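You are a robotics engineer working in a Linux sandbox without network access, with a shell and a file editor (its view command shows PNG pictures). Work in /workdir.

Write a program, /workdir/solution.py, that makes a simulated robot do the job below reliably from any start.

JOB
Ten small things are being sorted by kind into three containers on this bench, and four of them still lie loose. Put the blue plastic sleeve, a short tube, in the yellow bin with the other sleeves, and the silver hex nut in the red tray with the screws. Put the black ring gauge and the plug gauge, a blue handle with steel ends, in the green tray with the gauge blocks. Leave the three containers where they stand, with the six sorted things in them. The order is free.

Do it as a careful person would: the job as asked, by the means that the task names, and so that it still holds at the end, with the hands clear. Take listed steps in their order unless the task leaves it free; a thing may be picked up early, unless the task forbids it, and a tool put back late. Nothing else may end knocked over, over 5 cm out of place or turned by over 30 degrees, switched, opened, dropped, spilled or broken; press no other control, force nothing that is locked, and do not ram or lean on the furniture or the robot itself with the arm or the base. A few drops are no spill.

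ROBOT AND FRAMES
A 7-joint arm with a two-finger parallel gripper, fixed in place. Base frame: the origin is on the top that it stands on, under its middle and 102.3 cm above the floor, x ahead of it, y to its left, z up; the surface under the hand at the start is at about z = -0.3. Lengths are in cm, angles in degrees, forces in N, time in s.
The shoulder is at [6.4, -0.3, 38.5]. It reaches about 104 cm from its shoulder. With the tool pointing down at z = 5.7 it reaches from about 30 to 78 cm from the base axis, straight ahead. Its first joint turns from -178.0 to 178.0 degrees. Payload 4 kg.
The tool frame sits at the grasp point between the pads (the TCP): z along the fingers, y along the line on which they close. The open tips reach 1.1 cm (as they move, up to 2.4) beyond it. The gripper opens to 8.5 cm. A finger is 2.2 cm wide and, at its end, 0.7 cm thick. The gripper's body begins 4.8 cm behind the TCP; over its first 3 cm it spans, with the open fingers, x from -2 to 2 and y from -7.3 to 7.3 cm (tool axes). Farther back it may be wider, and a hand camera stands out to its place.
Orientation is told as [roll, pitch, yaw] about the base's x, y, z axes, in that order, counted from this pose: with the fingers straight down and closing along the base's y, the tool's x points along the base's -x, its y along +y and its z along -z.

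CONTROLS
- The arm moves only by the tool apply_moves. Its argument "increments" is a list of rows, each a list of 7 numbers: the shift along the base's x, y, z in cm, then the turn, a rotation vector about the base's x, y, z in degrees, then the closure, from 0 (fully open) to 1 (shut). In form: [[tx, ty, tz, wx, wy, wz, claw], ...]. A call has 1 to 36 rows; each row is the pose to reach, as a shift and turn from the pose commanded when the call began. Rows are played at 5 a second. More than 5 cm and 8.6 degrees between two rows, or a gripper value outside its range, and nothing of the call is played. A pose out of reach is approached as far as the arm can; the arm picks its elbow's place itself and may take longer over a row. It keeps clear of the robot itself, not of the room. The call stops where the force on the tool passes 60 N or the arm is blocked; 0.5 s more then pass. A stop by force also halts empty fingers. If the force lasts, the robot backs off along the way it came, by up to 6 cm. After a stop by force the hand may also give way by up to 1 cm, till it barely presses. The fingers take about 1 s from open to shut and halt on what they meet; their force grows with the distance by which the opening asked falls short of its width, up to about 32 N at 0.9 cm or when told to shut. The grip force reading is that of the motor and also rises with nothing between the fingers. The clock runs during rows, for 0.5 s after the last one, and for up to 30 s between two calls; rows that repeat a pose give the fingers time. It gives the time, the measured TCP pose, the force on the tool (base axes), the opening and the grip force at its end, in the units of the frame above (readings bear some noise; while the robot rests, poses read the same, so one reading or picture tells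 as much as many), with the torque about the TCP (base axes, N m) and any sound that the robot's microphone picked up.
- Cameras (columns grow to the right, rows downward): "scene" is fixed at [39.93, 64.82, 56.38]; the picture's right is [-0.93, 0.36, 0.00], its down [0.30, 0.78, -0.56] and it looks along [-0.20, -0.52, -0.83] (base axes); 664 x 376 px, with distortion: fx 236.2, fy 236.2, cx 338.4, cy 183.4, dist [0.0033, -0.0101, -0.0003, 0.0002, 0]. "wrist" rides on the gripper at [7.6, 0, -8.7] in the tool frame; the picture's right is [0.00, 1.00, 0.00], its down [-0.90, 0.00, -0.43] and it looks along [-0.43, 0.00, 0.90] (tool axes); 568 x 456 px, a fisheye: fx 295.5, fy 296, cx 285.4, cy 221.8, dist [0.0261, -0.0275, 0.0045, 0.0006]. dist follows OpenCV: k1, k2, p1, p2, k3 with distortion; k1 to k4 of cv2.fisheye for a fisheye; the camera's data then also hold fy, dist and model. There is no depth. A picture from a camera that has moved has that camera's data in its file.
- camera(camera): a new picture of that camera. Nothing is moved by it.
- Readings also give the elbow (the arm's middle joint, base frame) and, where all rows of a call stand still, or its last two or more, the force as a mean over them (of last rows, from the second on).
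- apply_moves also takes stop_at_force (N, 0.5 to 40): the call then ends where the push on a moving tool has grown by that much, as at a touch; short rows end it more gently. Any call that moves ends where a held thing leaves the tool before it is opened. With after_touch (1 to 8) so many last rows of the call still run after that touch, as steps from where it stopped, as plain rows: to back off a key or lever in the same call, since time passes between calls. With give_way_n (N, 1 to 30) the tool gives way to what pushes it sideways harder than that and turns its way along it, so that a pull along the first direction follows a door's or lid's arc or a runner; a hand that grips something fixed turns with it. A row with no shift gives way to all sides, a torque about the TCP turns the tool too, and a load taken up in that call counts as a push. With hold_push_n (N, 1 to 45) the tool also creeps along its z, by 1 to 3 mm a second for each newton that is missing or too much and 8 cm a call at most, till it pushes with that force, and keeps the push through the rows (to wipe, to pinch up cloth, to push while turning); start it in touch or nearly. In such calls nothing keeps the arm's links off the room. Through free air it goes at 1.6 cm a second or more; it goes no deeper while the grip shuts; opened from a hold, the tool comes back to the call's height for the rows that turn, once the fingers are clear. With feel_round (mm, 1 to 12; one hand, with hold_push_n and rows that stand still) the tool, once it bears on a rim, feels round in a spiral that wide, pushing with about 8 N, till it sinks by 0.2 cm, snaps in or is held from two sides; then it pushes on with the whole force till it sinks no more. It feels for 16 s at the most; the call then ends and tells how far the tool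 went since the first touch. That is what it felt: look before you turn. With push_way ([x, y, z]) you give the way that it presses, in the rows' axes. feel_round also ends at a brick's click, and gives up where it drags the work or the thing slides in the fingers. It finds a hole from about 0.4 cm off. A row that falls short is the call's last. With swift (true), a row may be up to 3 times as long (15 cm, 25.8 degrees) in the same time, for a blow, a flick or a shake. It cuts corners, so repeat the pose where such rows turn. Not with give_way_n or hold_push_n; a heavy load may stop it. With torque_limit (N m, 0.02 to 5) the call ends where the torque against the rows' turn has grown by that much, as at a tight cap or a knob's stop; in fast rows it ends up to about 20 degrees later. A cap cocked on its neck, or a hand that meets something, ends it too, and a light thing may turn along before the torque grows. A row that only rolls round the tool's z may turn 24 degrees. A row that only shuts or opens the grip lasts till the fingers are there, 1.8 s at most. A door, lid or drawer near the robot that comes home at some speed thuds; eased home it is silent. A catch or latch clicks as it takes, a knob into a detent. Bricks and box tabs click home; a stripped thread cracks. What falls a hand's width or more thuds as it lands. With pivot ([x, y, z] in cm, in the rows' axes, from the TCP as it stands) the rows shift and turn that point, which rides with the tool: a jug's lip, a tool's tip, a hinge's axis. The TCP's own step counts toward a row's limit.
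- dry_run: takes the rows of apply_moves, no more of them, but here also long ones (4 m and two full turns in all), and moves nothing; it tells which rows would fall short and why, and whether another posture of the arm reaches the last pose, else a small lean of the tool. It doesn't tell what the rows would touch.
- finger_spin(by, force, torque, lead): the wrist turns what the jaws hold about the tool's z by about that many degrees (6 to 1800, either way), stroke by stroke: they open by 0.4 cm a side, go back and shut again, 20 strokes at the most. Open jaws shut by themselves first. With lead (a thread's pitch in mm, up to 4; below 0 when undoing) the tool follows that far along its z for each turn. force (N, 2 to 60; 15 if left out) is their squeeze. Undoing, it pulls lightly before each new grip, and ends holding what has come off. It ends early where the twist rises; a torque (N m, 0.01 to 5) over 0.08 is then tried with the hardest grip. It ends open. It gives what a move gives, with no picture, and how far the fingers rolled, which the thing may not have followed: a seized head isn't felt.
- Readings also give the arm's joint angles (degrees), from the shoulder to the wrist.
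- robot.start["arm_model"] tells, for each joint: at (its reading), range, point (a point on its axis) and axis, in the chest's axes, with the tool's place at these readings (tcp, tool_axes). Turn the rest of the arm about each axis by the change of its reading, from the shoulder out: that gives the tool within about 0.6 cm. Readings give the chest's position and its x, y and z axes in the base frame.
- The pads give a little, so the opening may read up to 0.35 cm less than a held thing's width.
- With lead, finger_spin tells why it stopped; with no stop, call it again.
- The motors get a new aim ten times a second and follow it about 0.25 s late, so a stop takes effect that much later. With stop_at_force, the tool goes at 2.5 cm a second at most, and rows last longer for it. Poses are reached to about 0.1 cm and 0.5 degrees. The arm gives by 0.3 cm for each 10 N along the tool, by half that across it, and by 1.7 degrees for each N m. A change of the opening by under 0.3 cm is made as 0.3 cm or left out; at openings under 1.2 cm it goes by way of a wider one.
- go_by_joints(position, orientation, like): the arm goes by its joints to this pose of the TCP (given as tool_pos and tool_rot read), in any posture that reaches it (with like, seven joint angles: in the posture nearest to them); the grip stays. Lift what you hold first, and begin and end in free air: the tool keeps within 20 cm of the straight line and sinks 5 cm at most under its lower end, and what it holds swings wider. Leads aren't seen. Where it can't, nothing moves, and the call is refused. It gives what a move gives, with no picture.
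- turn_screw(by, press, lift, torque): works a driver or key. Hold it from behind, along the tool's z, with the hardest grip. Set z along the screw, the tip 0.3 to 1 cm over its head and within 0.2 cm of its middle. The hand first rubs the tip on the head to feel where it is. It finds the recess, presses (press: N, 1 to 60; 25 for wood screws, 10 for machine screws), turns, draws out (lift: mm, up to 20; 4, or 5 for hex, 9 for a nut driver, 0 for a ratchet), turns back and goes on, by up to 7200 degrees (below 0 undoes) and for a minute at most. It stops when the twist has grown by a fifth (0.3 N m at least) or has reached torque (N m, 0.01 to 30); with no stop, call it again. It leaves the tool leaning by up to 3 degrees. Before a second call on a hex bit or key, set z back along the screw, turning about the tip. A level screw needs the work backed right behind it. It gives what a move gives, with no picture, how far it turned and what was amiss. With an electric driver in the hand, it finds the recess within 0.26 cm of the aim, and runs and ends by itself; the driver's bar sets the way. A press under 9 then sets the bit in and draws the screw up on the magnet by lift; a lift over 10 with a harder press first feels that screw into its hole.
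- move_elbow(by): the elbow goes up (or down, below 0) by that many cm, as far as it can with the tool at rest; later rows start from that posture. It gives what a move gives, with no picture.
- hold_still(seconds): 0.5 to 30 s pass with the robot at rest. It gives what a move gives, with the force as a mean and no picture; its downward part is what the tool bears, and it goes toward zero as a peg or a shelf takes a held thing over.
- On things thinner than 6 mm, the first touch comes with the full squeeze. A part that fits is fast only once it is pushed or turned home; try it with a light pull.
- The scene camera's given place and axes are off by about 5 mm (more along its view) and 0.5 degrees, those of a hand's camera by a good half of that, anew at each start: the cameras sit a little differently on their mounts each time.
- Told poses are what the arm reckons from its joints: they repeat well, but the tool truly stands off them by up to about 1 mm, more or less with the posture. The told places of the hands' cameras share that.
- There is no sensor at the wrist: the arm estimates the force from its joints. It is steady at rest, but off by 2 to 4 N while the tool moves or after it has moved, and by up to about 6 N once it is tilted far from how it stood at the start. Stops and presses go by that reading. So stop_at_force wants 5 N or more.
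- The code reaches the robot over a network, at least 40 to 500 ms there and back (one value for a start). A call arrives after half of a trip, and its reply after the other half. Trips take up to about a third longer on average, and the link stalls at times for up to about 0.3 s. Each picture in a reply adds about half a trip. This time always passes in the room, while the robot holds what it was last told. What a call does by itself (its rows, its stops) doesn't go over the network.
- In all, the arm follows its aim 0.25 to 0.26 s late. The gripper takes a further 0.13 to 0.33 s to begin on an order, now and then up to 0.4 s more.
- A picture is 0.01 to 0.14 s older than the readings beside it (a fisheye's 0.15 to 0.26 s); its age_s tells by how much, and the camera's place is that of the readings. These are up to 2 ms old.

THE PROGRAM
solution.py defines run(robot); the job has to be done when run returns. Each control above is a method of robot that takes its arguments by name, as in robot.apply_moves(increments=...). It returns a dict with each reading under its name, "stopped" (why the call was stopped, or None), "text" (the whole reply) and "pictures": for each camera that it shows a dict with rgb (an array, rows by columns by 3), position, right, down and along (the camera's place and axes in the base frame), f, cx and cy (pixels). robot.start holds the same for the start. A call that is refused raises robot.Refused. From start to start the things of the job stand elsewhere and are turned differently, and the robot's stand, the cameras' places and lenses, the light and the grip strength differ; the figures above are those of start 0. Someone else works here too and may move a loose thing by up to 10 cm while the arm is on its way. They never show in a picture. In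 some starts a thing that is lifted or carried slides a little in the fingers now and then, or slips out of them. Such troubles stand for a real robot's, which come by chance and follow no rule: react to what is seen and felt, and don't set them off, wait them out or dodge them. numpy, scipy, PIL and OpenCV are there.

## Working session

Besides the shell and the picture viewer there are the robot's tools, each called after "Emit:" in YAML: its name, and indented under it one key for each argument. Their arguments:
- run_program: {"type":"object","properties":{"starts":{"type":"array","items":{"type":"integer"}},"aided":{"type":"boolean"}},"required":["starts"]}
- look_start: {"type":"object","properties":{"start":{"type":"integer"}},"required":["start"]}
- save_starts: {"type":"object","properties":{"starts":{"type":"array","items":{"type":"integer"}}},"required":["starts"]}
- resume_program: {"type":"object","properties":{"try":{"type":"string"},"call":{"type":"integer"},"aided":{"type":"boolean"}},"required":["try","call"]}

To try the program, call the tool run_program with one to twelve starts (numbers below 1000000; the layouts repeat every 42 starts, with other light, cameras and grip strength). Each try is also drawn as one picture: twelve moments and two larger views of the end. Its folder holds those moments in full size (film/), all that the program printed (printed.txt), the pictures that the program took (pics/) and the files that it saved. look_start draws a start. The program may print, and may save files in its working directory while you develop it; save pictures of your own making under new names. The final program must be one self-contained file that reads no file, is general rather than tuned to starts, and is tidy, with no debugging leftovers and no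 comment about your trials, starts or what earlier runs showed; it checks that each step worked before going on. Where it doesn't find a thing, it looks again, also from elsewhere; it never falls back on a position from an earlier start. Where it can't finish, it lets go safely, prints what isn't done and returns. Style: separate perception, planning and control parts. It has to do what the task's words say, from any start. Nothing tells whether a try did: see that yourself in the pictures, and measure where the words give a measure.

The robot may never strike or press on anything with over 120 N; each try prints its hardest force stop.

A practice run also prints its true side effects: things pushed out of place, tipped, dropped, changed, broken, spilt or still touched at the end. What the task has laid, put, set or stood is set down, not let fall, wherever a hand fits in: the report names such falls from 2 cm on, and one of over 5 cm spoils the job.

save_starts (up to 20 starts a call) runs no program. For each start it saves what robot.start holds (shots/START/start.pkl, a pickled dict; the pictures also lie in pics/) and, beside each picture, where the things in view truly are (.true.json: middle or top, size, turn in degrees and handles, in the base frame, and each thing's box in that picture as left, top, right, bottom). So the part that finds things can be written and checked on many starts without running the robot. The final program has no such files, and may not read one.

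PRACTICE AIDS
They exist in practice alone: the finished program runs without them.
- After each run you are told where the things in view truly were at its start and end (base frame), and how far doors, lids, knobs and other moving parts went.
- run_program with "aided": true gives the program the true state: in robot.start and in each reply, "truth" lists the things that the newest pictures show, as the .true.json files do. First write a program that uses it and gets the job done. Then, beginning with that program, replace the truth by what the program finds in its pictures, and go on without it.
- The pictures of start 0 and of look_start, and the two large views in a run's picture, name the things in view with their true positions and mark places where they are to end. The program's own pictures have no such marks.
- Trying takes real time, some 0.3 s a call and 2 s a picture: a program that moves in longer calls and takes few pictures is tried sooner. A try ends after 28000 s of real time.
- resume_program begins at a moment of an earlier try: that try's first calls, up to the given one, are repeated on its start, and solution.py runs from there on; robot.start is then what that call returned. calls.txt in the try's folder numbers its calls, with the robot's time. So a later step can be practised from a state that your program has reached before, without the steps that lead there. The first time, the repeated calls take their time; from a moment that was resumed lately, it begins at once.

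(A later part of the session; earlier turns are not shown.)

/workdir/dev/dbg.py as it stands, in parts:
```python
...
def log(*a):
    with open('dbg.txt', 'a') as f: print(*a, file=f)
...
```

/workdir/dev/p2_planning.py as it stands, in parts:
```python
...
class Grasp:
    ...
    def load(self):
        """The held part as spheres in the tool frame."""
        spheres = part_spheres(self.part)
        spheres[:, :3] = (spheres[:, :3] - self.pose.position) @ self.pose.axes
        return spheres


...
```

```bash
cd /workdir/dev; cat p2_planning.py
```

```text
# =============================================================================
# Planning
# =============================================================================

DOWN = np.diag([1.0, -1.0, -1.0])  # fingers down, the hand camera toward +x
FULL_OPENING = 8.5
PAD_HALF_WIDTH, PAD_THICKNESS, PAD_LENGTH = 1.1, 0.7, 3.7
SAFE_HEIGHT = 34.0  # a TCP this high clears all that stands on the bench
# The robot's own stand: its plate, its foot, the arm's column and the post.
STAND = [Solid(1.0, 4.2, 0, 10.7, 17.5, 0, 6.5, 10.2), Solid(0, 0, 0, 11.0, 11.0, 11.0, -2.0, 7.0),
         Solid(6.0, 0, 0, 5.0, 5.0, 5.0, 10.0, 30.0), Solid(6.0, 0, 0, 7.0, 7.0, 7.0, 28.0, 44.0),
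         Solid(-6.5, 17.0, 0, 4.0, 4.0, 4.0, 10.0, 120.0)]

Pose = namedtuple("Pose", "position axes")


def tip_reach(opening):
    """How far the finger tips reach beyond the TCP; they swing forward as they shut."""
    return np.sqrt(5.75 ** 2 - (opening / 2 - 0.55) ** 2) - 3.3


def tip_drop(axes, opening):
    """How far the lowest corner of the finger tips lies below the TCP."""
    slope = axes[..., 2, :]
    return (np.abs(slope[..., 0]) * PAD_HALF_WIDTH - slope[..., 2] * tip_reach(opening)
            + np.abs(slope[..., 1]) * (opening / 2 + PAD_THICKNESS))


def finger_spheres(opening):
    """The ends of the fingers, as rows of x, y, z and radius in the tool frame."""
    side, tip = opening / 2, tip_reach(opening)
    one = [(x, side + 0.35, tip - back, 0.38) for x in (-0.8, 0, 0.8) for back in (0.3, 1.0)]
    one += [(x, side + 0.65, tip - back, 0.7) for x in (-0.5, 0.5) for back in (1.7, 2.7)]
    return np.vstack([one, np.multiply(one, [1, -1, 1, 1])])


def body_spheres(opening):
    """The rest of the hand: linkage, palm, wrist and cameras."""
    side, tip = opening / 2, tip_reach(opening)
    knuckle = np.array([side + 2.2, tip - 4.9])
    crank = np.array([5.2 + 0.1 * opening, -6.9 - 0.27 * opening])
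    one = [(0, side + 1.3, tip - 3.4, 1.2), (0, 2.0, -8.7, 2.8), (6.0, 3.0, -15.3, 2.2)]
    one += [(0, *(knuckle + share * (crank - knuckle)), 1.5) for share in (0, 0.33, 0.67, 1)]
    one += [(x, side + 0.9, tip - 4.7, 1.0) for x in (-1.2, 1.2)]
    one += [(x, side / 2 + 1.1, tip / 2 - 6.4, 1.1) for x in (-1.1, 1.1)]
    middle = [(8.3, 0, -10.2, 2.5), (6.0, 0, -15.3, 2.2)]
    middle += [(0, 0, z, 4.2) for z in np.arange(-11.5, -26, -2.5)]
    return np.vstack([one, np.multiply(one, [1, -1, 1, 1]), middle])


def part_spheres(part):
    """Spheres that fill a part, in the base frame."""
    radius = min(part.radius, part.height / 2 + 0.15)
    if part.lying:
        half = max(part.kind.length / 2 - radius / 2, 0)
        offsets = np.outer(np.linspace(-half, half, 9), turn("z", part.yaw)[:, 0])
    elif part.height > 2 * part.radius:
        offsets = np.outer([-1, 0, 1], UP * (part.height / 2 - 0.8 * radius))
    else:
        offsets = turn("z", np.arange(12) * 30 * DEG)[:, :, 0] * (part.radius - 0.85 * radius)
    return np.column_stack([part.middle + offsets, np.full(len(offsets), radius)])


def place_points(points, positions, axes):
    """Tool-frame points at many poses: poses by points by 3."""
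    return positions[:, None] + points[:, :3] @ axes.transpose(0, 2, 1)


def distance_to_solids(solids, points):
    x, y, z = (np.ascontiguousarray(points[..., k], np.float32) for k in range(3))
    nearest = np.full(x.shape, 99, np.float32)
    for solid in solids:
        solid = Solid(*map(float, solid))
        cos, sin = float(np.cos(solid.yaw)), float(np.sin(solid.yaw))
        dx, dy = x - solid.x, y - solid.y
        along = np.abs(cos * dx + sin * dy) - (solid.half_x - solid.rounding)
        across = np.abs(cos * dy - sin * dx) - (solid.half_y - solid.rounding)
        level = corner_distance(along, across) - solid.rounding
        nearest = np.minimum(nearest, corner_distance(level, np.maximum(z - solid.top, solid.bottom - z)))
    return nearest


def corner_distance(a, b):
    """The signed distance to a square corner, from those to its two faces."""
    return np.sqrt(np.maximum(a, 0) ** 2 + np.maximum(b, 0) ** 2) + np.minimum(np.maximum(a, b), 0)


def tightness(clearance, wanted, least):
    """The cost of having less than the wanted clearance; endless below the least."""
    return np.where(clearance < least, np.inf, np.maximum(1 - clearance / wanted, 0) ** 2)


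def cheapest(known_cost, further_cost, batch=150):
    """The index and cost of the best candidate; further_cost is asked only while it can matter."""
    order = np.argsort(known_cost)
    order = order[np.isfinite(known_cost[order])]
    best, best_cost = None, np.inf
    for first in range(0, len(order), batch):
        some = order[first:first + batch]
        if known_cost[some[0]] >= best_cost:
            break
        cost = known_cost[some] + further_cost(some)
        if cost.min() < best_cost:
            best, best_cost = some[cost.argmin()], cost.min()
    return best, best_cost


class Kinematics:
    """The arm as shoulder, elbow and wrist, with the elbow at its highest."""

    NEAREST_WRIST = 25.0
    MOST_SPIN = 150 * DEG

    def __init__(self, start):
        model = start["arm_model"]
        points = np.array(model["point"])
        self.shoulder = np.array(start["chest position"]) + [*points[0, :2], points[1, 2]]
        self.upper_arm = np.linalg.norm(points[3] - points[1])
        self.forearm = np.linalg.norm(points[5] - points[3])
        self.hand = np.linalg.norm(np.array(model["tcp"]) - points[5])

    def bearing(self, positions):
        offset = positions - self.shoulder
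        return np.arctan2(offset[..., 1], offset[..., 0])

    def wrist(self, positions, axes):
        return positions - self.hand * axes[..., 2]

    def elbow(self, wrist):
        span = np.linalg.norm(wrist - self.shoulder, axis=-1, keepdims=True)
        line = (wrist - self.shoulder) / span
        over = UP - line * line[..., 2:]
        over /= np.linalg.norm(over, axis=-1, keepdims=True) + 1e-9
        cos = (self.upper_arm ** 2 + span ** 2 - self.forearm ** 2) / (2 * self.upper_arm * span)
        cos = np.clip(cos, -1, 1)
        return self.shoulder + self.upper_arm * (cos * line + np.sqrt(1 - cos ** 2) * over)

    def link_points(self, positions, axes):
        """Points along the outer upper arm and the forearm."""
        wrist = self.wrist(positions, axes)
        elbow = self.elbow(wrist)
        upper = [self.shoulder + share * (elbow - self.shoulder) for share in np.linspace(0.55, 0.9, 4)]
        fore = [elbow + share * (wrist - elbow) for share in np.linspace(0, 1, 8)]
        return np.stack(upper + fore, axis=1)

    def to_states(self, positions, axes):
        """Poses as position, lean (two angles) and spin, counted in the arm's own upright plane."""
        local = turn("z", -self.bearing(positions)) @ axes
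        hinge = np.cross(-UP, local[..., 2])
        sine = np.linalg.norm(hinge, axis=-1, keepdims=True)
        lean = hinge / (sine + 1e-9) * np.arctan2(sine, -local[..., 2:, 2])
        spun = DOWN @ Rotation.from_rotvec(-lean).as_matrix() @ local
        spin = np.arctan2(spun[..., 1, :1], spun[..., 0, :1])
        return np.concatenate([positions, lean[..., :2], spin], axis=-1)

    def to_poses(self, states):
        positions = states[..., :3]
        lean = Rotation.from_rotvec(states[..., 3:] * [1, 1, 0]).as_matrix()
        return Pose(positions, turn("z", self.bearing(positions)) @ lean @ DOWN @ turn("z", states[..., 5]))

    def spare_reach(self, positions, axes):
        """By how much the wrist stays within the outer and the inner limit of its reach."""
        offset = self.wrist(positions, axes) - self.shoulder
        outer = self.upper_arm + self.forearm - np.linalg.norm(offset, axis=-1)
        return outer, np.linalg.norm(offset[..., :2], axis=-1) - self.NEAREST_WRIST

    def strain(self, positions, axes):
        """The cost of poses near the arm's limits; endless beyond them."""
        outer, inner = self.spare_reach(positions, axes)
        wrist = self.wrist(positions, axes)
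        wrist_bend = np.sum((wrist - self.elbow(wrist)) * axes[..., 2], axis=-1) / self.forearm
        spin = np.abs(self.to_states(positions, axes)[..., 5])
        cost = tightness(outer, 2.5, 0.2) + 0.5 * tightness(inner, 2.5, 0.3) + 0.6 * (spin / self.MOST_SPIN) ** 3
        return np.where((spin > self.MOST_SPIN) | (wrist_bend < np.cos(108 * DEG)), np.inf, cost)


@dataclass
class Grasp:
    part: Part           # the part as it lies once the fingers have shut on it
    pose: Pose           # where the fingers shut
    way_out: np.ndarray  # the line on which the hand comes and goes
    width: float         # of the part between the pads
    opening: float       # on the way in
    tip_height: float    # of the tips over what the part rests on
    firm: bool           # whether it is good for carrying, not just for sliding
    cost: float

    def pose_at(self, opening):
        """The grasp's pose, drawn back as far as wider fingers need to keep off the floor."""
        position, axes = self.pose
        sunk = self.part.foot[2] + self.tip_height - (position[2] - tip_drop(axes, opening))
        return self.raised(max(sunk, 0))

    def raised(self, height):
        return Pose(self.pose.position + self.way_out * height / self.way_out[2], self.pose.axes)

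    def load(self):
        """The held part as spheres in the tool frame."""
        spheres = part_spheres(self.part)
        spheres[:, :3] = (spheres[:, :3] - self.pose.position) @ self.pose.axes
        return spheres


@dataclass
class Placement:
    part: Part      # the part as it will lie
    pose: Pose      # where the fingers open
    rise: float     # how far over that pose the way down begins
    opening: float  # on the way out
    cost: float

    def hover(self):
        return Pose(self.pose.position + UP * self.rise, self.pose.axes)


class Planner:
    """Chooses views, grasps, placements and paths among the things of a scene."""

    APPROACH = 5.0      # the height from which the hand comes down on a part
    LIFT = 3.0          # the height to which it first takes the part up
    LINK_RADIUS = 6.0
    LAST_GAP = 0.4      # the play around a part before the fingers grip it
    RELEASE_GAP = 1.1   # the play with which they leave it

    def __init__(self, kinematics, scene, camera_mount):
        self.kinematics = kinematics
        self.scene = scene
        self.camera_mount = camera_mount

    def clearance(self, positions, axes, opening, ignore=None, load=None):
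        """For each pose, the least gap between the arm, hand or load and anything else."""
        solids = STAND + self.scene.solids(ignore)
        body = body_spheres(opening)
        spheres = np.vstack([body, finger_spheres(opening)] + ([] if load is None else [load]))
        points = place_points(spheres, positions, axes)
        gap = (distance_to_solids(solids, points) - spheres[:, 3]).min(axis=1)
        over_bench = (points[:, :len(body), 2] - body[:, 3]).min(axis=1) - self.scene.bench_z
        tall = [solid for solid in solids if solid.top > 6]
        links = distance_to_solids(tall, self.kinematics.link_points(positions, axes))
        # The bench's height is better known than any outline, so a gap to it counts double.
        return np.minimum.reduce([gap, 2 * over_bench, links.min(axis=1) - self.LINK_RADIUS])

    # ---- views ----

    def view(self, target, distance, lowest, unlike=()):
        """A pose from which the hand camera looks down on a point, away from earlier camera places."""
        slant, side, spin, aim, farther = combinations(
            np.arange(0, 51, 10) * DEG, np.arange(0, 360, 45) * DEG, np.arange(-90, 91, 30) * DEG,
            np.array([-5, 5, 15, 25]) * DEG, [0, 4, 8, 14, 22])
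        ray = (turn("z", side) @ turn("y", -slant) @ turn("z", -side)) @ DOWN @ turn("z", spin)
        axes = turn("z", self.kinematics.bearing(target)) @ ray @ turn("y", aim)
        sight = ray[:, :, 2] @ turn("z", self.kinematics.bearing(target)).T
        cameras = target - sight * (distance + farther)[:, None]
        positions = cameras - axes @ self.camera_mount
        cost = (self.kinematics.strain(positions, axes) + (slant / (30 * DEG)) ** 2 + farther / 12
                + 0.3 * np.abs(spin) + np.abs(aim - 12 * DEG))
        for camera in unlike:
            cost += 4 * tightness(np.linalg.norm((cameras - camera)[:, :2], axis=1), 16, 0)
        cost[positions[:, 2] < lowest] = np.inf
        best, _ = cheapest(cost, lambda some: 4 * tightness(
            self.clearance(positions[some], axes[some], FULL_OPENING), 5.0, 2.5))
        return None if best is None else Pose(positions[best], axes[best])

    # ---- grasps ----

    @staticmethod
    def grasp_options(part):
        """Columns of heading, pitch, roll, twist and shift.

        The hand pitches about the line on which it closes and rolls about the level line across
        that. A lying part may be met at a twist, which the shutting fingers take out, and at a
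        shift from its middle.
        """
        pitches = np.arange(-80, 81, 5)
        if not part.lying:
            angles, shifts = (np.arange(0, 360, 10), pitches, [-10, 0, 10], [0]), [0]
        elif part.name == "plug gauge":
            angles = ([0, 180], pitches, np.arange(-30, 31, 10), np.arange(-35, 36, 7))
            shifts = [-2.4, -1.0, 0, 1.0, 2.4]
        else:
            angles, shifts = ([0, 90, 180, 270], pitches, [-20, -10, 0, 10, 20], [-20, -10, 0, 10, 20]), [0]
        *angles, shift = combinations(*angles, shifts)
        return (*(angle * DEG for angle in angles), shift)

    def grasps(self, part, failed=(), firm_only=True):
        """Yields the best grasp of a part for each slant of the hand, cheapest first."""
        heading, pitch, roll, twist, shift = self.grasp_options(part)
        rolled = turn("z", part.yaw + heading + twist) @ turn("x", roll)
        axes = rolled @ turn("y", pitch) @ DOWN
        way_out = (rolled @ turn("y", pitch * np.abs(pitch) / (100 * DEG)))[:, :, 2]
        width, span = self.width_and_span(part, heading, pitch, twist)
        slim = part.name == "plug gauge"
        tip_height = np.where(slim & (roll != 0), 0.1, max(0.2, part.height - 3.0))
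        drop = np.maximum(tip_drop(axes, width), tip_drop(axes, width + self.LAST_GAP))
        spot = part.middle + np.outer(shift, turn("z", part.yaw)[:, 0])
        positions = self.centre_pads(part, spot, rolled, axes, part.foot[2] + tip_height + drop)
        firm = (np.maximum(np.abs(roll), np.abs(twist)) < 25 * DEG) & (np.abs(shift) + np.abs(roll) / (20 * DEG) < 1.6)

        cost = (self.kinematics.strain(positions, axes) + (pitch / (45 * DEG)) ** 2 + (twist / (18 * DEG)) ** 2
                + np.abs(roll) / ((20 if part.lying else 6) * DEG) + np.abs(shift) / 2)
        if part.kind.sides and not part.lying:
            cost += 0.5 * (wrap(heading, 60 * DEG) / (30 * DEG)) ** 2
        for earlier in failed:
            cost += 1.0 * (np.einsum("nij,ij->n", axes, earlier.pose.axes) > 1 + 2 * np.cos(20 * DEG))
        usable = np.isfinite(cost) & (span < FULL_OPENING - 0.9) & (firm | (not firm_only))

        def fit(index):
            """The further cost and the opening that best balance play and clearance."""
            trials = []
            plays = (1.3, 1.0) if slim and roll[index] else (2.4, 1.7, 1.1, 0.8)
            for play in plays:
                opening = min(span[index] + play, FULL_OPENING)
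                lowest = max(tip_drop(axes[index], opening) - drop[index], 0)
                along = np.outer(np.linspace(lowest, self.APPROACH, 6), way_out[index] / way_out[index, 2])
                gap = self.clearance(positions[index] + along, axes[[index] * 6], opening, part.name).min()
                trials.append((6 * tightness(gap, 2.0, 0.1) + 0.9 * (plays[0] - play) ** 2, opening))
                if gap > 2.0 or gap < -1.0:
                    break
            return min(trials)

        queue = []
        for size in np.unique(width[usable]):
            some = np.flatnonzero(usable & (width == size))
            gaps = self.clearance(positions[some], axes[some], size + self.LAST_GAP, part.name)
            queue += [(total, index, None) for total, index in zip(cost[some] + 6 * tightness(gaps, 2.0, 0.1), some)]
        heapq.heapify(queue)
        slants = set()
        while queue and np.isfinite(queue[0][0]):
            total, index, opening = heapq.heappop(queue)
            if (pitch[index], roll[index], width[index]) in slants:
                continue
            if opening is None:
                extra, opening = fit(index)
                heapq.heappush(queue, (max(total, cost[index] + extra), index, opening))
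                continue
            slants.add((pitch[index], roll[index], width[index]))
            yaw = part.yaw + twist[index]
            foot = spot[index] - shift[index] * turn("z", yaw)[:, 0] - UP * part.height / 2
            DBG['g', round(total, 6)] = np.round([heading[index] / DEG, pitch[index] / DEG, roll[index] / DEG, twist[index] / DEG, shift[index], opening, total], 1).tolist()  #DBG
            yield Grasp(replace(part, foot=foot, yaw=yaw), Pose(positions[index], axes[index]), way_out[index],
                        width[index], opening, tip_height[index], firm[index], total)

    @staticmethod
    def width_and_span(part, heading, pitch, twist):
        """The part's width between the pads, and the opening that just passes over it."""
        by_ends = part.lying & (np.abs(np.sin(heading)) > 0.5)
        width = np.where(by_ends, part.kind.length, part.kind.diameter)
        covered = 2.2 + 2.6 * np.abs(np.sin(pitch))
        return width, width / np.cos(twist) + covered * np.abs(np.tan(twist))

    @staticmethod
    def centre_pads(part, spots, rolled, axes, heights):
        """TCP positions at given heights that centre the pads' overlap with the part on its spots."""
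        positions = spots + rolled[:, :, 2] * ((heights - spots[:, 2]) / rolled[:, 2, 2])[:, None]
        tip = tip_reach(part.kind.diameter)
        pad = np.column_stack(combinations(np.linspace(-1, 1, 7) * PAD_HALF_WIDTH, [0],
                                           np.linspace(tip - PAD_LENGTH, tip, 12)))
        points = place_points(pad, positions, axes)
        overlap = points[..., 2] < part.foot[2] + part.height
        along = np.einsum("npk,nk->np", points - spots[:, None], rolled[:, :, 0])
        middle = (along * overlap).sum(axis=1) / np.maximum(overlap.sum(axis=1), 1)
        return positions - rolled[:, :, 0] * middle[:, None]

    # ---- placements ----

    @staticmethod
    def ways_to_rest(grasp):
        """Yields a grasp as it is and, for a part that has fallen over, turned to stand it up; with costs."""
        part, (position, axes) = grasp.part, grasp.pose
        fallen = part.lying and part.name != "plug gauge"
        yield grasp, 3.0 * fallen
        if fallen and grasp.width == part.kind.diameter:
            for sense in (-1, 1):
                tumble = Rotation.from_rotvec(turn("z", part.yaw)[:, 1] * sense * np.pi / 2).as_matrix()
                upright = replace(part, lying=False)
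                pose = Pose(upright.middle + tumble @ (position - part.middle), tumble @ axes)
                sunk = part.foot[2] + 0.1 + tip_drop(pose.axes, grasp.width) - pose.position[2]
                if pose.axes[2, 2] < -0.5 and sunk < 0.9:
                    yield replace(grasp, part=upright, pose=Pose(pose.position + UP * max(sunk, 0), pose.axes)), 0.0

    def placement(self, grasp, container):
        """The best way to set a grasped part down on a free patch of a container's floor, or None."""
        kind, part = container.kind, grasp.part
        x, y, swing = combinations(np.arange(-10, 11), np.arange(-6, 7), np.arange(0, 360, 10) * DEG)
        feet = container.to_base(np.column_stack([x, y, np.full(len(x), kind.floor)]))
        positions, axes = self.carried_to(grasp, feet, swing)
        load = grasp.load()
        points = place_points(load, positions, axes)
        to_walls = (container.depth_inside(points) - load[:, 3]).min(axis=1)
        others = container.contents + self.scene.part_solids(part.name)
        to_others = (distance_to_solids(others, points) - load[:, 3]).min(axis=1)
        cost = (self.kinematics.strain(positions, axes) + 4 * tightness(to_walls, 2.0, 0.4)
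                + 5 * tightness(to_others, 2.5, 0.3))
        if self.scene.more_to_come(part):
            cost += 0.3 * (12 - np.hypot(x, y))
        opening = min(grasp.width + self.RELEASE_GAP, FULL_OPENING)
        rise = kind.height - kind.floor + 2.0
        shifts = np.outer(np.linspace(0, 1, 4) ** 1.5 * rise, UP)
        best, total = cheapest(cost, lambda some: 6 * tightness(np.minimum.reduce(
            [self.clearance(positions[some] + shift, axes[some], opening, part.name) for shift in shifts]), 2.0, 0.1))
        if best is None:
            return None
        return Placement(replace(part, foot=feet[best], yaw=part.yaw + swing[best]),
                         Pose(positions[best], axes[best]), rise, opening, total)

    @staticmethod
    def carried_to(grasp, feet, swing):
        """The hand's poses with its part on other spots, swung about the upright."""
        swung = turn("z", swing)
        return Pose(feet + swung @ (grasp.pose.position - grasp.part.foot), swung @ grasp.pose.axes)

    def transfer(self, part, container, failed=()):
        """The grasp and the placement that are best together, or None."""
        best, best_cost = None, np.inf
        for grasp in itertools.islice(self.grasps(part, failed), 24):
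            if grasp.cost + 0.5 > best_cost:
                break
            for resting, extra in self.ways_to_rest(grasp):
                placement = self.placement(resting, container) if grasp.cost + extra < best_cost else None
                if placement and grasp.cost + extra + placement.cost < best_cost:
                    best, best_cost = (grasp, placement), grasp.cost + extra + placement.cost
        return best

    def relocation(self, part, failed=()):
        """A grasp and a placement that slide an awkward part to where it is easier to take, or None."""
        distance, way, swing = combinations([0, 2, 4, 6, 9, 12], np.arange(0, 360, 20) * DEG,
                                            np.arange(-60, 61, 15) * DEG)
        moves = turn("z", way)[:, :, 0] * distance[:, None]
        ease = self.awkwardness(part, part.foot + moves, swing)
        gain = self.awkwardness(part, part.foot[None], np.zeros(1))[0] - ease
        ease += distance / 30 + np.abs(swing) / 4
        ease[(gain < 0.3) | ~self.scene.surely_over_bench(part.foot + moves)] = np.inf
        best, best_cost = None, np.inf
        for grasp in itertools.islice(self.grasps(part, failed, firm_only=False), 8):
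            load = grasp.load()
            least = min(self.clearance(*self.carried_to(grasp, part.foot[None], np.zeros(1)),
                                       grasp.width, part.name, load)[0] - 0.1, 0.5)

            def sweep_cost(some):
                on_the_way = [self.carried_to(grasp, part.foot + share * moves[some], share * swing[some])
                              for share in np.linspace(0.125, 1, 8)]
                return np.maximum.reduce([
                    self.kinematics.strain(*poses)
                    + 3 * tightness(self.clearance(*poses, grasp.width, part.name, load), 1.5, least)
                    for poses in on_the_way])

            index, cost = cheapest(ease, sweep_cost, batch=60)
            if grasp.cost + cost < best_cost:
                foot, best_cost = part.foot + moves[index], grasp.cost + cost
                best = grasp, Placement(replace(part, foot=foot, yaw=grasp.part.yaw + swing[index]),
                                        self.carried_to(grasp, foot, swing[index]), self.LIFT,
                                        grasp.width + self.LAST_GAP, cost)
        return best

    def awkwardness(self, part, feet, swing):
        """How hard a part would be to take on other spots, for lack of reach or of room."""
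        offset = (feet - self.kinematics.shoulder)[:, :2]
        distance = np.linalg.norm(offset, axis=1)
        crosswise = np.abs(np.sin(part.yaw + swing - self.kinematics.bearing(feet))) * part.lying
        handy = self.kinematics.upper_arm + self.kinematics.forearm + (0 if part.name == "sleeve" else 10)
        room = distance_to_solids(STAND + self.scene.solids(part.name), feet[:, None] + np.outer([1, 6, 12], UP))
        return (np.maximum(distance + 12 * crosswise - handy, 0) / 3 + np.maximum(22 - distance, 0) / 5
                + 3 * tightness(room - part.radius, np.array([4, 8, 9]), -np.inf).sum(axis=1))

    def bare_spots(self):
        """Poses for touching the bench with shut fingers between the known things, roomiest first."""
        known = [thing.foot for thing in (*self.scene.containers.values(), *self.scene.parts.values())]
        spots = np.array([np.mean(three, axis=0) for three in itertools.combinations_with_replacement(known, 3)])
        spots[:, 2] = self.scene.bench_z + tip_reach(0)
        positions, axes = self.kinematics.to_poses(np.column_stack([spots, np.zeros_like(spots)]))
        cost = self.kinematics.strain(positions, axes) + tightness(self.clearance(positions, axes, FULL_OPENING), 9, 1)
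        return [Pose(positions[index], axes[index]) for index in np.argsort(cost) if np.isfinite(cost[index])]

    # ---- paths ----

    def path(self, start, goal, opening, held=None):
        """Poses in small steps that lead clear of everything, or None."""
        first, last = self.kinematics.to_states(*start), self.kinematics.to_states(*goal)
        ignore, load = (held.part.name, held.load()) if held else (None, None)
        routes = list(self.routes(first, last))
        end_gaps = self.clearance(*self.kinematics.to_poses(np.array([first, last])), opening, ignore, load)

        def hazard(corners):
            positions, axes = self.kinematics.to_poses(self.in_steps(corners))
            spare = np.minimum(*self.kinematics.spare_reach(positions, axes))
            if spare.min() < min(0.1, spare[0] - 0.01):
                return np.inf
            # Near its ends a route need not be roomier than the ends are.
            from_ends = np.linalg.norm(positions[:, None] - positions[[0, -1]], axis=2)
            wanted = np.minimum((end_gaps + 0.15 * from_ends).min(axis=1), 2.0 if held else 3.0)
            gap = self.clearance(positions, axes, opening, ignore, load)
            if held:
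                over_bench = place_points(load, positions, axes)[..., 2] - load[:, 3] - self.scene.bench_z
                gap = np.minimum(gap, over_bench.min(axis=1))
            if np.any(gap < np.minimum(wanted - 0.3, 0.4)):
                return np.inf
            return 80 * np.maximum(wanted - gap, 0).max() ** 2 + (self.exposure(positions, held.part) if held else 0)

        effort = np.array([self.effort(corners, held) for corners in routes])
        best, _ = cheapest(effort, lambda some: np.array([hazard(routes[index]) for index in some]), batch=1)
        return None if best is None else self.kinematics.to_poses(self.in_steps(routes[best]))

    def straight_path(self, start, goal):
        ends = np.array([self.kinematics.to_states(*start), self.kinematics.to_states(*goal)])
        return self.kinematics.to_poses(self.in_steps(ends))

    @staticmethod
    def routes(first, last):
        """Yields the corner states of routes: straight, or up, across and down, also by a detour."""
        def at(state, height):
            return np.array([*state[:2], height, *state[3:]])

        yield np.array([first, last])
        across = np.cross(UP, last[:3] - first[:3])
        across /= np.linalg.norm(across) + 1e-9
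        lowest = max(first[2], last[2])
        heights = lowest + np.array([0, 1.5, 4, 8, 14, 22, 33])
        for height in heights[heights < max(lowest, SAFE_HEIGHT) + 12]:
            yield np.array([first, at(first, height), at(last, height), last])
            for aside, share, turned in itertools.product((0, -7, 7, -15, 15, -25, 25), (0.2, 0.45, 0.65, 0.8),
                                                          (0, 0.5, 1)):
                via = first + np.repeat([share, turned], 3) * (last - first)
                via[:3] += aside * across
                for rise_from in (at(first, height), at(via, first[2])):
                    yield np.array([first, rise_from, at(via, height), at(last, height), last])

    @staticmethod
    def step_counts(corners):
        legs = np.diff(corners, axis=0)
        return np.maximum(np.linalg.norm(legs[:, :3], axis=1) / 1.4, np.linalg.norm(legs[:, 3:], axis=1) / (3.5 * DEG))

    def in_steps(self, corners):
        legs = [np.linspace(a, b, int(np.ceil(count)) + 1)[1:]
                for a, b, count in zip(corners, corners[1:], self.step_counts(corners))]
        return np.vstack([corners[0], *legs])

    def effort(self, corners, held):
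        """A route's length; with a part in hand, weighted by how far the part could fall."""
        heights = (corners[1:, 2] + corners[:-1, 2]) / 2 - corners[:, 2].min()
        return self.step_counts(corners) @ (1 + heights * (0.4 if held else 0))

    def exposure(self, positions, part):
        """The cost of carrying a part over the wrong containers or past the bench's edge."""
        cost = 3.0 * np.sum(~self.scene.surely_over_bench(positions))
        for container in self.scene.containers.values():
            if container.name != part.kind.home:
                cost += 0.5 * container.kind.height * np.sum(container.depth_inside(positions) > -2)
        return cost
```

```bash
cd /workdir/dev; cat aided.py; cat cam.py tr.py sheet.py offplan.py; ls ../runs
```

```text
class Scene:
    def __init__(s):
        s.containers={}; s.parts={}; s.clutter=[]; s.bench_z=0; s.T={}
    def part_solids(s,ignore=None): return [q for p in s.parts.values() if p.name!=ignore for q in p.solids()]
    def solids(s,ignore=None): return s.clutter+s.part_solids(ignore)+[q for c in s.containers.values() for q in c.solids()]
    def surely_over_bench(s,pts):
        hull=cv2.convexHull(np.float32([(q.x,q.y) for q in s.solids()]+[(0,0)]))
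        return np.array([cv2.pointPolygonTest(hull,(float(p[0]),float(p[1])),True)>-2 for p in pts])
    def more_to_come(s,part): return any(p.name!=part.name and p.kind.home==part.kind.home and s.containers[p.kind.home].depth_inside(p.foot)<0 for p in s.parts.values())
    def feed(s,T):
        N={'yellow parts bin':'yellow bin','reject tray':'red tray','pass tray':'green tray'}
        for t in T:
            if t['name'] in N and 'top' in t and not s.containers:
                n=N[t['name']]; s.bench_z=t['top'][2]-CONTAINERS[n].floor
                L={'yellow bin':(28.05,-6.95,10),'red tray':(27.95,23.05,0),'green tray':(0,0,0)}
                a=(t['yaw']-L[n][2])*DEG; o=np.array([*t['top'][:2],s.bench_z])-turn('z',a)@[L[n][0],L[n][1],0]
                f=lambda x,y:(o+turn('z',a)@[x,y,0]); z=s.bench_z
                for k,(x,y,w) in L.items(): s.containers[k]=Container(k,f(x,y),a+(w-90)*DEG if w else a)
                s.containers['yellow bin'].contents=[Solid(*f(*p)[:2],0,1.9,1.9,1.9,z,z+5.7) for p in((26.8,0),(29.3,-13.8))]
                s.containers['red tray'].contents=[Solid(*f(22.9,18.7)[:2],a,1.2,2.8,0,z,z+3),Solid(*f(22.5,26.5)[:2],a,1.2,1.2,1.2,z,z+5)]
                s.containers['green tray'].contents=[Solid(*f(-8,-3)[:2],a,1.8,.5,0,z,z+1.5),Solid(*f(-8,3)[:2],a,1.8,1.3,0,z,z+1.5)]
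                s.clutter=[Solid(*f(58.1,-16.8)[:2],a,6,3.2,2.5,z,z+28),Solid(*f(91,-13)[:2],a+30*DEG,10,5,2,z,z+20)]
        for t in T:
            n={'protective sleeve':'sleeve'}.get(t['name'],t['name'])
            if n in PARTS and s.containers:
                c=np.array(t['centre'])
                if n=='sleeve' and distance_to_solids(s.containers['yellow bin'].contents,c[None])[0]<0: continue
                p=Part(n,c,t['yaw']*DEG,n=='plug gauge' or 45<t['tilt']<135)
                z=s.bench_z
                for k in s.containers.values():
                    if k.depth_inside(c)>0: z=k.floor_z
                p.foot=np.array([c[0],c[1],z]); s.parts[n]=p; s.T[n]=t

def run(robot):
    import json,time
    kin=Kinematics(robot.start); arm=Arm(robot,kin); sc=Scene(); sc.feed(robot.start['truth'])
    mount=(robot.start['pictures']['wrist']['position']-arm.pose.position)@arm.pose.axes
    pl=Planner(kin,sc,mount); LOG=[]
    def snap(tag,cam='wrist'):
        r=robot.camera(camera=cam); sc.feed(r['truth']); LOG.append(dict(tag=tag,cam=cam,truth=r['truth'],width=arm.width,pos=arm.reading['tool_pos'],rot=arm.reading['tool_rot'],elbow=arm.reading['elbow'],parts={k:v for k,v in sc.T.items()},z=sc.bench_z))
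        json.dump(LOG,open('log.json','w'))
    def go(p,held=None):
        t=time.process_time(); path=pl.path(arm.pose,p,arm.opening if not held else arm.width,held)
        if path is None: raise StepFailed('no path')
        arm.follow(path,3 if held else 4.5); arm.raise_elbow()
    arm.shift(UP*(38-arm.pose.position[2]),3)
    b=kin.bearing(arm.pose.position)
    arm.unwind(kin.to_poses(np.array([*(kin.shoulder[:2]+48*np.array([np.cos(b),np.sin(b)])),40,0,-20*DEG,0])))
    snap('first');snap('first','scene')
    for n,c in sc.containers.items():
        go(pl.view(c.foot,44,SAFE_HEIGHT)); snap('over '+n)
    for n in ('sleeve',):
        go(pl.view(sc.parts[n].foot,44,SAFE_HEIGHT)); snap('high '+n)
    sp=pl.bare_spots()[0]; go(Pose(sp.position+UP*2.5,sp.axes)); arm.set_opening(0)
    log('touch',arm.slide(Pose(sp.position-UP*1.5,sp.axes),.15,True), arm.pose.position[2]-sc.bench_z, arm.reading['ft_force'])
    arm.shift(UP*4,2); arm.set_opening(8.5)
    for n in ('sleeve','hex nut','ring gauge','plug gauge'):
      failed=[]
      for attempt in range(5):
        try:
            go(pl.view(sc.parts[n].middle,24,sc.bench_z+10)); arm.set_opening(8.5); snap('near '+n)
            part=sc.parts[n]; home=sc.containers[part.kind.home]; log(n,sc.T[n])
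            t=time.process_time(); tr=pl.transfer(part,home,failed)
            drag=tr is None
            if drag: tr=pl.relocation(part,failed)
            if tr is None: log('NO PLAN',n); break
            g,p=tr; log('PLAN',n,DBG['g',round(g.cost,6)],'DRAG'*drag,'place',round(p.cost,2),'cpu',round(time.process_time()-t,1))
            arm.set_opening(g.opening); go(g.raised(5)); snap('hover '+n)
            if np.linalg.norm(sc.parts[n].foot-part.foot)>.5: raise StepFailed('moved')
            st=arm.slide(g.pose_at(g.opening),.5,True)
            w=g.width; steps=[]; cur=g.pose_at(g.opening)
            for o in np.linspace(g.opening,w+.4,4)[1:]:
                nx=g.pose_at(o)
                if np.linalg.norm(nx.position-cur.position)>.03: steps+=[(cur,o),(nx,o),(nx,o)]; cur=nx
            arm.play(steps+[(cur,w-1.4)]*3)
            log('GRIP',n,arm.width); snap('grip '+n); log(sc.T[n])
            if drag:
                arm.follow(pl.straight_path(arm.pose,p.pose),1); arm.set_opening(p.opening); arm.slide(Pose(p.pose.position-p.pose.axes[:,2]*4,p.pose.axes),1); sc.parts[n]=p.part; log('DRAGGED',p.part); continue
            st=arm.slide(g.raised(3),1)
            if st or arm.width<w-.6: raise StepFailed('lost at lift')
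            go(p.hover(),g); snap('held '+n); log(sc.T[n])
            st=arm.slide(p.pose,.5,True)
            arm.set_opening(p.opening); arm.slide(p.hover(),1.5)
            sc.parts[n]=p.part
            go(pl.view(p.part.middle,28,sc.bench_z+14)); arm.set_opening(8.5); snap('placed '+n); log('PLACED',p.part.foot.round(1),sc.T[n])
            break
        except StepFailed as e:
            log('FAILED',n,e); arm.shift(UP*5,2); arm.set_opening(8.5);  go(pl.view(np.array([*arm.pose.position[:2],0]),35,sc.bench_z+14)); snap('lost '+n)
import json,numpy as np,cv2
def loadpic(path):
    d=json.load(open(path+'.json')); d={k:(np.array(v) if isinstance(v,list) else v) for k,v in d.items()}
    d['rgb']=cv2.imread(path+'.png')[...,::-1].copy(); return d
def proj(c,P):
    Q=(np.asarray(P,float)-c['position'])@np.array([c['right'],c['down'],c['along']]).T
    x,y,z=Q[...,0],Q[...,1],Q[...,2]; k=c['dist']
    if c['model']=='fisheye':
        r=np.hypot(x,y)+1e-9; t=np.arctan2(r,z); td=t*(1+k[0]*t**2+k[1]*t**4+k[2]*t**6+k[3]*t**8)
        u,v=x/r*td,y/r*td
    else:
        z=np.maximum(z,1e-3); x,y=x/z,y/z; r2=np.minimum(x*x+y*y,4); s=1+k[0]*r2+k[1]*r2**2+k[4]*r2**3
        u=x*s+2*k[2]*x*y+k[3]*(r2+2*x*x); v=y*s+k[2]*(r2+2*y*y)+2*k[3]*x*y
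    return np.stack([c['f']*u+c['cx'],c['fy']*v+c['cy']],-1)
def plane(c,o,ex,ey,xr,yr,s,grid=2):
    X,Y=np.meshgrid(np.arange(*xr,1/s),np.arange(*yr,1/s))
    uv=proj(c,np.array(o)+X[...,None]*np.array(ex)+Y[...,None]*np.array(ey)).astype(np.float32)
    im=cv2.remap(c['rgb'],uv[...,0],uv[...,1],cv2.INTER_CUBIC)
    im=(255*(im/255.)**0.6).astype(np.uint8)
    if grid:
      ov=im.copy()
      for x in range(xr[0],xr[1],grid):
        cv2.line(ov,(int((x-xr[0])*s),0),(int((x-xr[0])*s),9999),(0,255,255),1)
      for y in range(yr[0],yr[1],grid):
        cv2.line(ov,(0,int((y-yr[0])*s)),(9999,int((y-yr[0])*s)),(0,255,255),1)
      im=cv2.addWeighted(im,.75,ov,.25,0)
      for x in range(xr[0],xr[1],grid):cv2.putText(im,str(x),(int((x-xr[0])*s),10),0,.35,(255,255,0))
      for y in range(yr[0],yr[1],grid):cv2.putText(im,str(y),(0,int((y-yr[0])*s)),0,.35,(255,255,0))
    return im
import json,pickle,numpy as np
def load(s): return pickle.load(open(f'/workdir/shots/{s}/start.pkl','rb'))
def truth(s):
    th={}
    for c in('scene','wrist'):
        for t in json.load(open(f'/workdir/shots/{s}/pics/000_{c}.true.json'))['things']:
            p=t.get('centre',t.get('top'))
            th[(t['name'],tuple(p))]=t
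    return list(th.values())
import sys,glob,json,cv2,numpy as np,os
d=sys.argv[1]; fs=sorted(glob.glob(f'/workdir/runs/{d}/pics/*_wrist.png'))[1:]
if len(sys.argv)>2: fs=[f for f in fs if int(sys.argv[2])<=int(os.path.basename(f)[:3])<=int(sys.argv[3])]
ims=[]; nc=5 if len(fs)>9 else 3; W,H=(384,308) if nc==5 else (568,456)
for f in fs:
    a=cv2.resize(cv2.imread(f),(W,H),interpolation=cv2.INTER_AREA); cv2.putText(a,os.path.basename(f)[:3],(5,20),0,.7,(255,255,255),2); ims.append(a)
while len(ims)%nc: ims.append(ims[0]*0)
cv2.imwrite('/workdir/dev/m1.png',np.vstack([np.hstack(ims[i:i+nc]) for i in range(0,len(ims),nc)]))
import sys,time; sys.path.insert(0,'/workdir')
from solution import *
from tr import *
for s in map(int,sys.argv[1:]):
    d=load(s); kin=Kinematics(d); sc=Scene(); sc.feed(truth(s)); pl=Planner(kin,sc,np.array([7.6,0,-8.6]))
    for n in ('sleeve','hex nut','ring gauge','plug gauge'):
        t=time.time(); part=sc.parts[n]; v=pl.view(part.middle,24,10); r=pl.transfer(part,sc.containers[part.kind.home]); t1=time.time()
        drag=r is None
        if drag: r=pl.relocation(part)
        if r is None: print(s,n,'NONE'); continue
        g,p=r
        if drag:
            print(s,n,'DRAG',DBG['g',round(g.cost,6)],(p.part.foot-part.foot).round(1),round((p.part.yaw-part.yaw)/DEG)); part=sc.parts[n]=p.part; r=pl.transfer(part,sc.containers[part.kind.home])
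            if r is None: print('   still NONE'); continue
            g,p=r
        p0=pl.path(v,g.raised(5),g.opening)
        path=pl.path(g.raised(3),p.hover(),g.width,g)
        if g.cost+p.cost>3.5 or drag or p0 is None or path is None: print(s,n,DBG['g',round(g.cost,6)],'pl %.1f'%p.cost,'t %.1f %.1f'%(t1-t,time.time()-t1),p0 and len(p0[0]),path and (len(path[0]),round(float(path[0][:,2].max()),1)))
        sc.parts[n]=p.part
003_start4
004_start29
005_start0
005_start29
005_start4
006_start15
006_start19
006_start20
006_start27
006_start5
006_start6
006_start9
```

```bash
cd /workdir/dev; python sheet.py 005_start0; ls ../runs/005_start0/pics | head -80; python -c "
import json
L=json.load(open('../runs/005_start0/log.json'))
for l in L: print(l['tag'],l['cam'],l['pos'])
print(json.dumps(L[1]['truth'],indent=0)[:3500])
"
```

```text
000_scene.json
000_scene.png
000_wrist.json
000_wrist.png
004_wrist.json
004_wrist.png
005_scene.json
005_scene.png
007_wrist.json
007_wrist.png
010_wrist.json
010_wrist.png
013_wrist.json
013_wrist.png
016_wrist.json
016_wrist.png
026_wrist.json
026_wrist.png
029_wrist.json
029_wrist.png
033_wrist.json
033_wrist.png
041_wrist.json
041_wrist.png
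043_wrist.json
043_wrist.png
047_wrist.json
047_wrist.png
051_wrist.json
051_wrist.png
055_wrist.json
055_wrist.png
063_wrist.json
063_wrist.png
066_wrist.json
066_wrist.png
069_wrist.json
069_wrist.png
073_wrist.json
073_wrist.png
079_wrist.json
079_wrist.png
082_wrist.json
082_wrist.png
085_wrist.json
085_wrist.png
089_wrist.json
089_wrist.png
093_wrist.json
093_wrist.png
100_wrist.json
100_wrist.png
102_wrist.json
102_wrist.png
106_wrist.json
106_wrist.png
110_wrist.json
110_wrist.png
113_wrist.json
113_wrist.png
116_wrist.json
116_wrist.png
119_wrist.json
119_wrist.png
123_wrist.json
123_wrist.png
130_wrist.json
130_wrist.png
132_wrist.json
132_wrist.png
136_wrist.json
136_wrist.png
139_wrist.json
139_wrist.png
143_wrist.json
143_wrist.png
150_wrist.json
150_wrist.png
first wrist [30.73, 41.08, 39.98]
first scene [30.73, 41.08, 39.98]
over yellow bin wrist [33.23, 23.05, 34.53]
over red tray wrist [12.43, 25.53, 34.79]
over green tray wrist [29.8, -0.27, 35.12]
high sleeve wrist [14.58, 54.02, 34.51]
near sleeve wrist [14.87, 55.6, 16.08]
hover sleeve wrist [15.69, 60.69, 9.29]
grip sleeve wrist [15.73, 60.73, 4.34]
lost sleeve wrist [22.96, 42.29, 24.69]
near sleeve wrist [22.78, 55.23, 16.08]
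hover sleeve wrist [24.27, 60.15, 9.23]
grip sleeve wrist [24.34, 60.08, 4.37]
held sleeve wrist [38.44, 27.49, 14.72]
placed sleeve wrist [34.42, 24.15, 20.43]
near hex nut wrist [27.18, 58.94, 14.18]
hover hex nut wrist [28.84, 63.82, 7.36]
grip hex nut wrist [28.89, 63.81, 2.37]
lost hex nut wrist [27.14, 58.97, 24.79]
near hex nut wrist [27.87, 58.19, 14.16]
hover hex nut wrist [29.73, 62.99, 7.32]
grip hex nut wrist [29.66, 63.03, 2.38]
held hex nut wrist [9.6, 33.49, 6.87]
placed hex nut wrist [11.46, 30.3, 19.06]
near ring gauge wrist [43.2, 7.74, 14.37]
hover ring gauge wrist [48.26, 8.82, 6.86]
lost ring gauge wrist [43.24, 7.77, 24.81]
near ring gauge wrist [41.05, 0.03, 14.36]
hover ring gauge wrist [46.16, 0.09, 6.87]
grip ring gauge wrist [46.2, 0.12, 1.89]
held ring gauge wrist [32.61, 3.62, 6.26]
placed ring gauge wrist [30.51, -0.15, 20.78]
near plug gauge wrist [43.2, -11.82, 14.33]
hover plug gauge wrist [48.24, -13.68, 7.47]
grip plug gauge wrist [48.13, -13.46, 2.5]
held plug gauge wrist [30.5, -3.27, 6.81]
placed plug gauge wrist [25.71, -2.61, 22.4]
[
{
"name": "protective sleeve",
"centre": [
15.7,
60.7,
2.3
],
"size": [
3.8,
3.8,
5.3
],
"yaw": -92.0,
"tilt": 0,
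"foot_top_z": [
-0.3,
5.0
]
},
{
"name": "yellow parts bin",
"top": [
38.4,
27.5,
0.1
],
"size": [
12.0,
20.0
],
"yaw": 98.0
},
{
"name": "hex nut",
"centre": [
28.9,
63.8,
0.4
],
"size": [
3.1,
3.1,
1.5
],
"yaw": -61.0,
"tilt": 0,
"foot_top_z": [
-0.3,
1.2
]
},
{
"name": "reject tray",
"top": [
8.4,
28.7,
0.2
],
"size": [
18.4,
14.4
],
"yaw": 88.0
},
{
"name": "ring gauge",
"centre": [
48.3,
8.8,
0.7
],
"size": [
5.9,
5.9,
2.0
],
"yaw": -84.0,
"tilt": 0,
"foot_top_z": [
-0.3,
1.7
]
},
{
"name": "pass tray",
"top": [
30.3,
-0.2,
0.2
],
"size": [
22.4,
14.4
],
"yaw": 88.0
},
{
"name": "plug gauge",
"centre": [
48.1,
-13.4,
0.6
],
"size": [
11.4,
2.2,
1.9
],
"yaw": -63.0,
"tilt": 0,
"foot_top_z": [
-0.3,
1.6
]
},
{
"name": "spray bottle trigger",
"centre": [
49.5,
53.3,
22.2
],
"handles": [
[
49.5,
52.6,
21.7
]
],
"moves": "turns",
"axis": [
1.0,
-0.04,
0.0
],
"pivot": [
49.5,
53.7,
24.5
],
"now": -0.0,
"shut_open": [
0.0,
20.0
]
},
{
"name": "spray bottle",
"centre": [
49.7,
57.0,
13.2
],
"size": [
11.1,
5.8,
27.0
],
"yaw": 88.0,
"tilt": 0,
"foot_top_z": [
-0.3,
26.6
]
},
{
"name": "protective sleeve",
"centre": [
31.5,
26.5,
2.7
],
"size": [
3.8,
3.8,
5.3
],
"yaw": 88.0,
"tilt": 0,
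"foot_top_z": [
0.1,
5.4
]
},
{
"name": "parts bin",
"centre": [
38.4,
27.5,
3.9
],
"size": [
14.0,
23.0,
8.5
],
"yaw": 98.0,
"tilt": 0,
"foot_top_z": [
-0.3,
8.2
]
},
{
"name": "protective sleeve",
"centre": [
45.4,
28.4,
2.7
],
"size": [
3.8,
3.8,
5.3
],
"yaw": 88.0,
"tilt": 0,
"foot_top_z": [
0.1,
5.4
]
}
]
```

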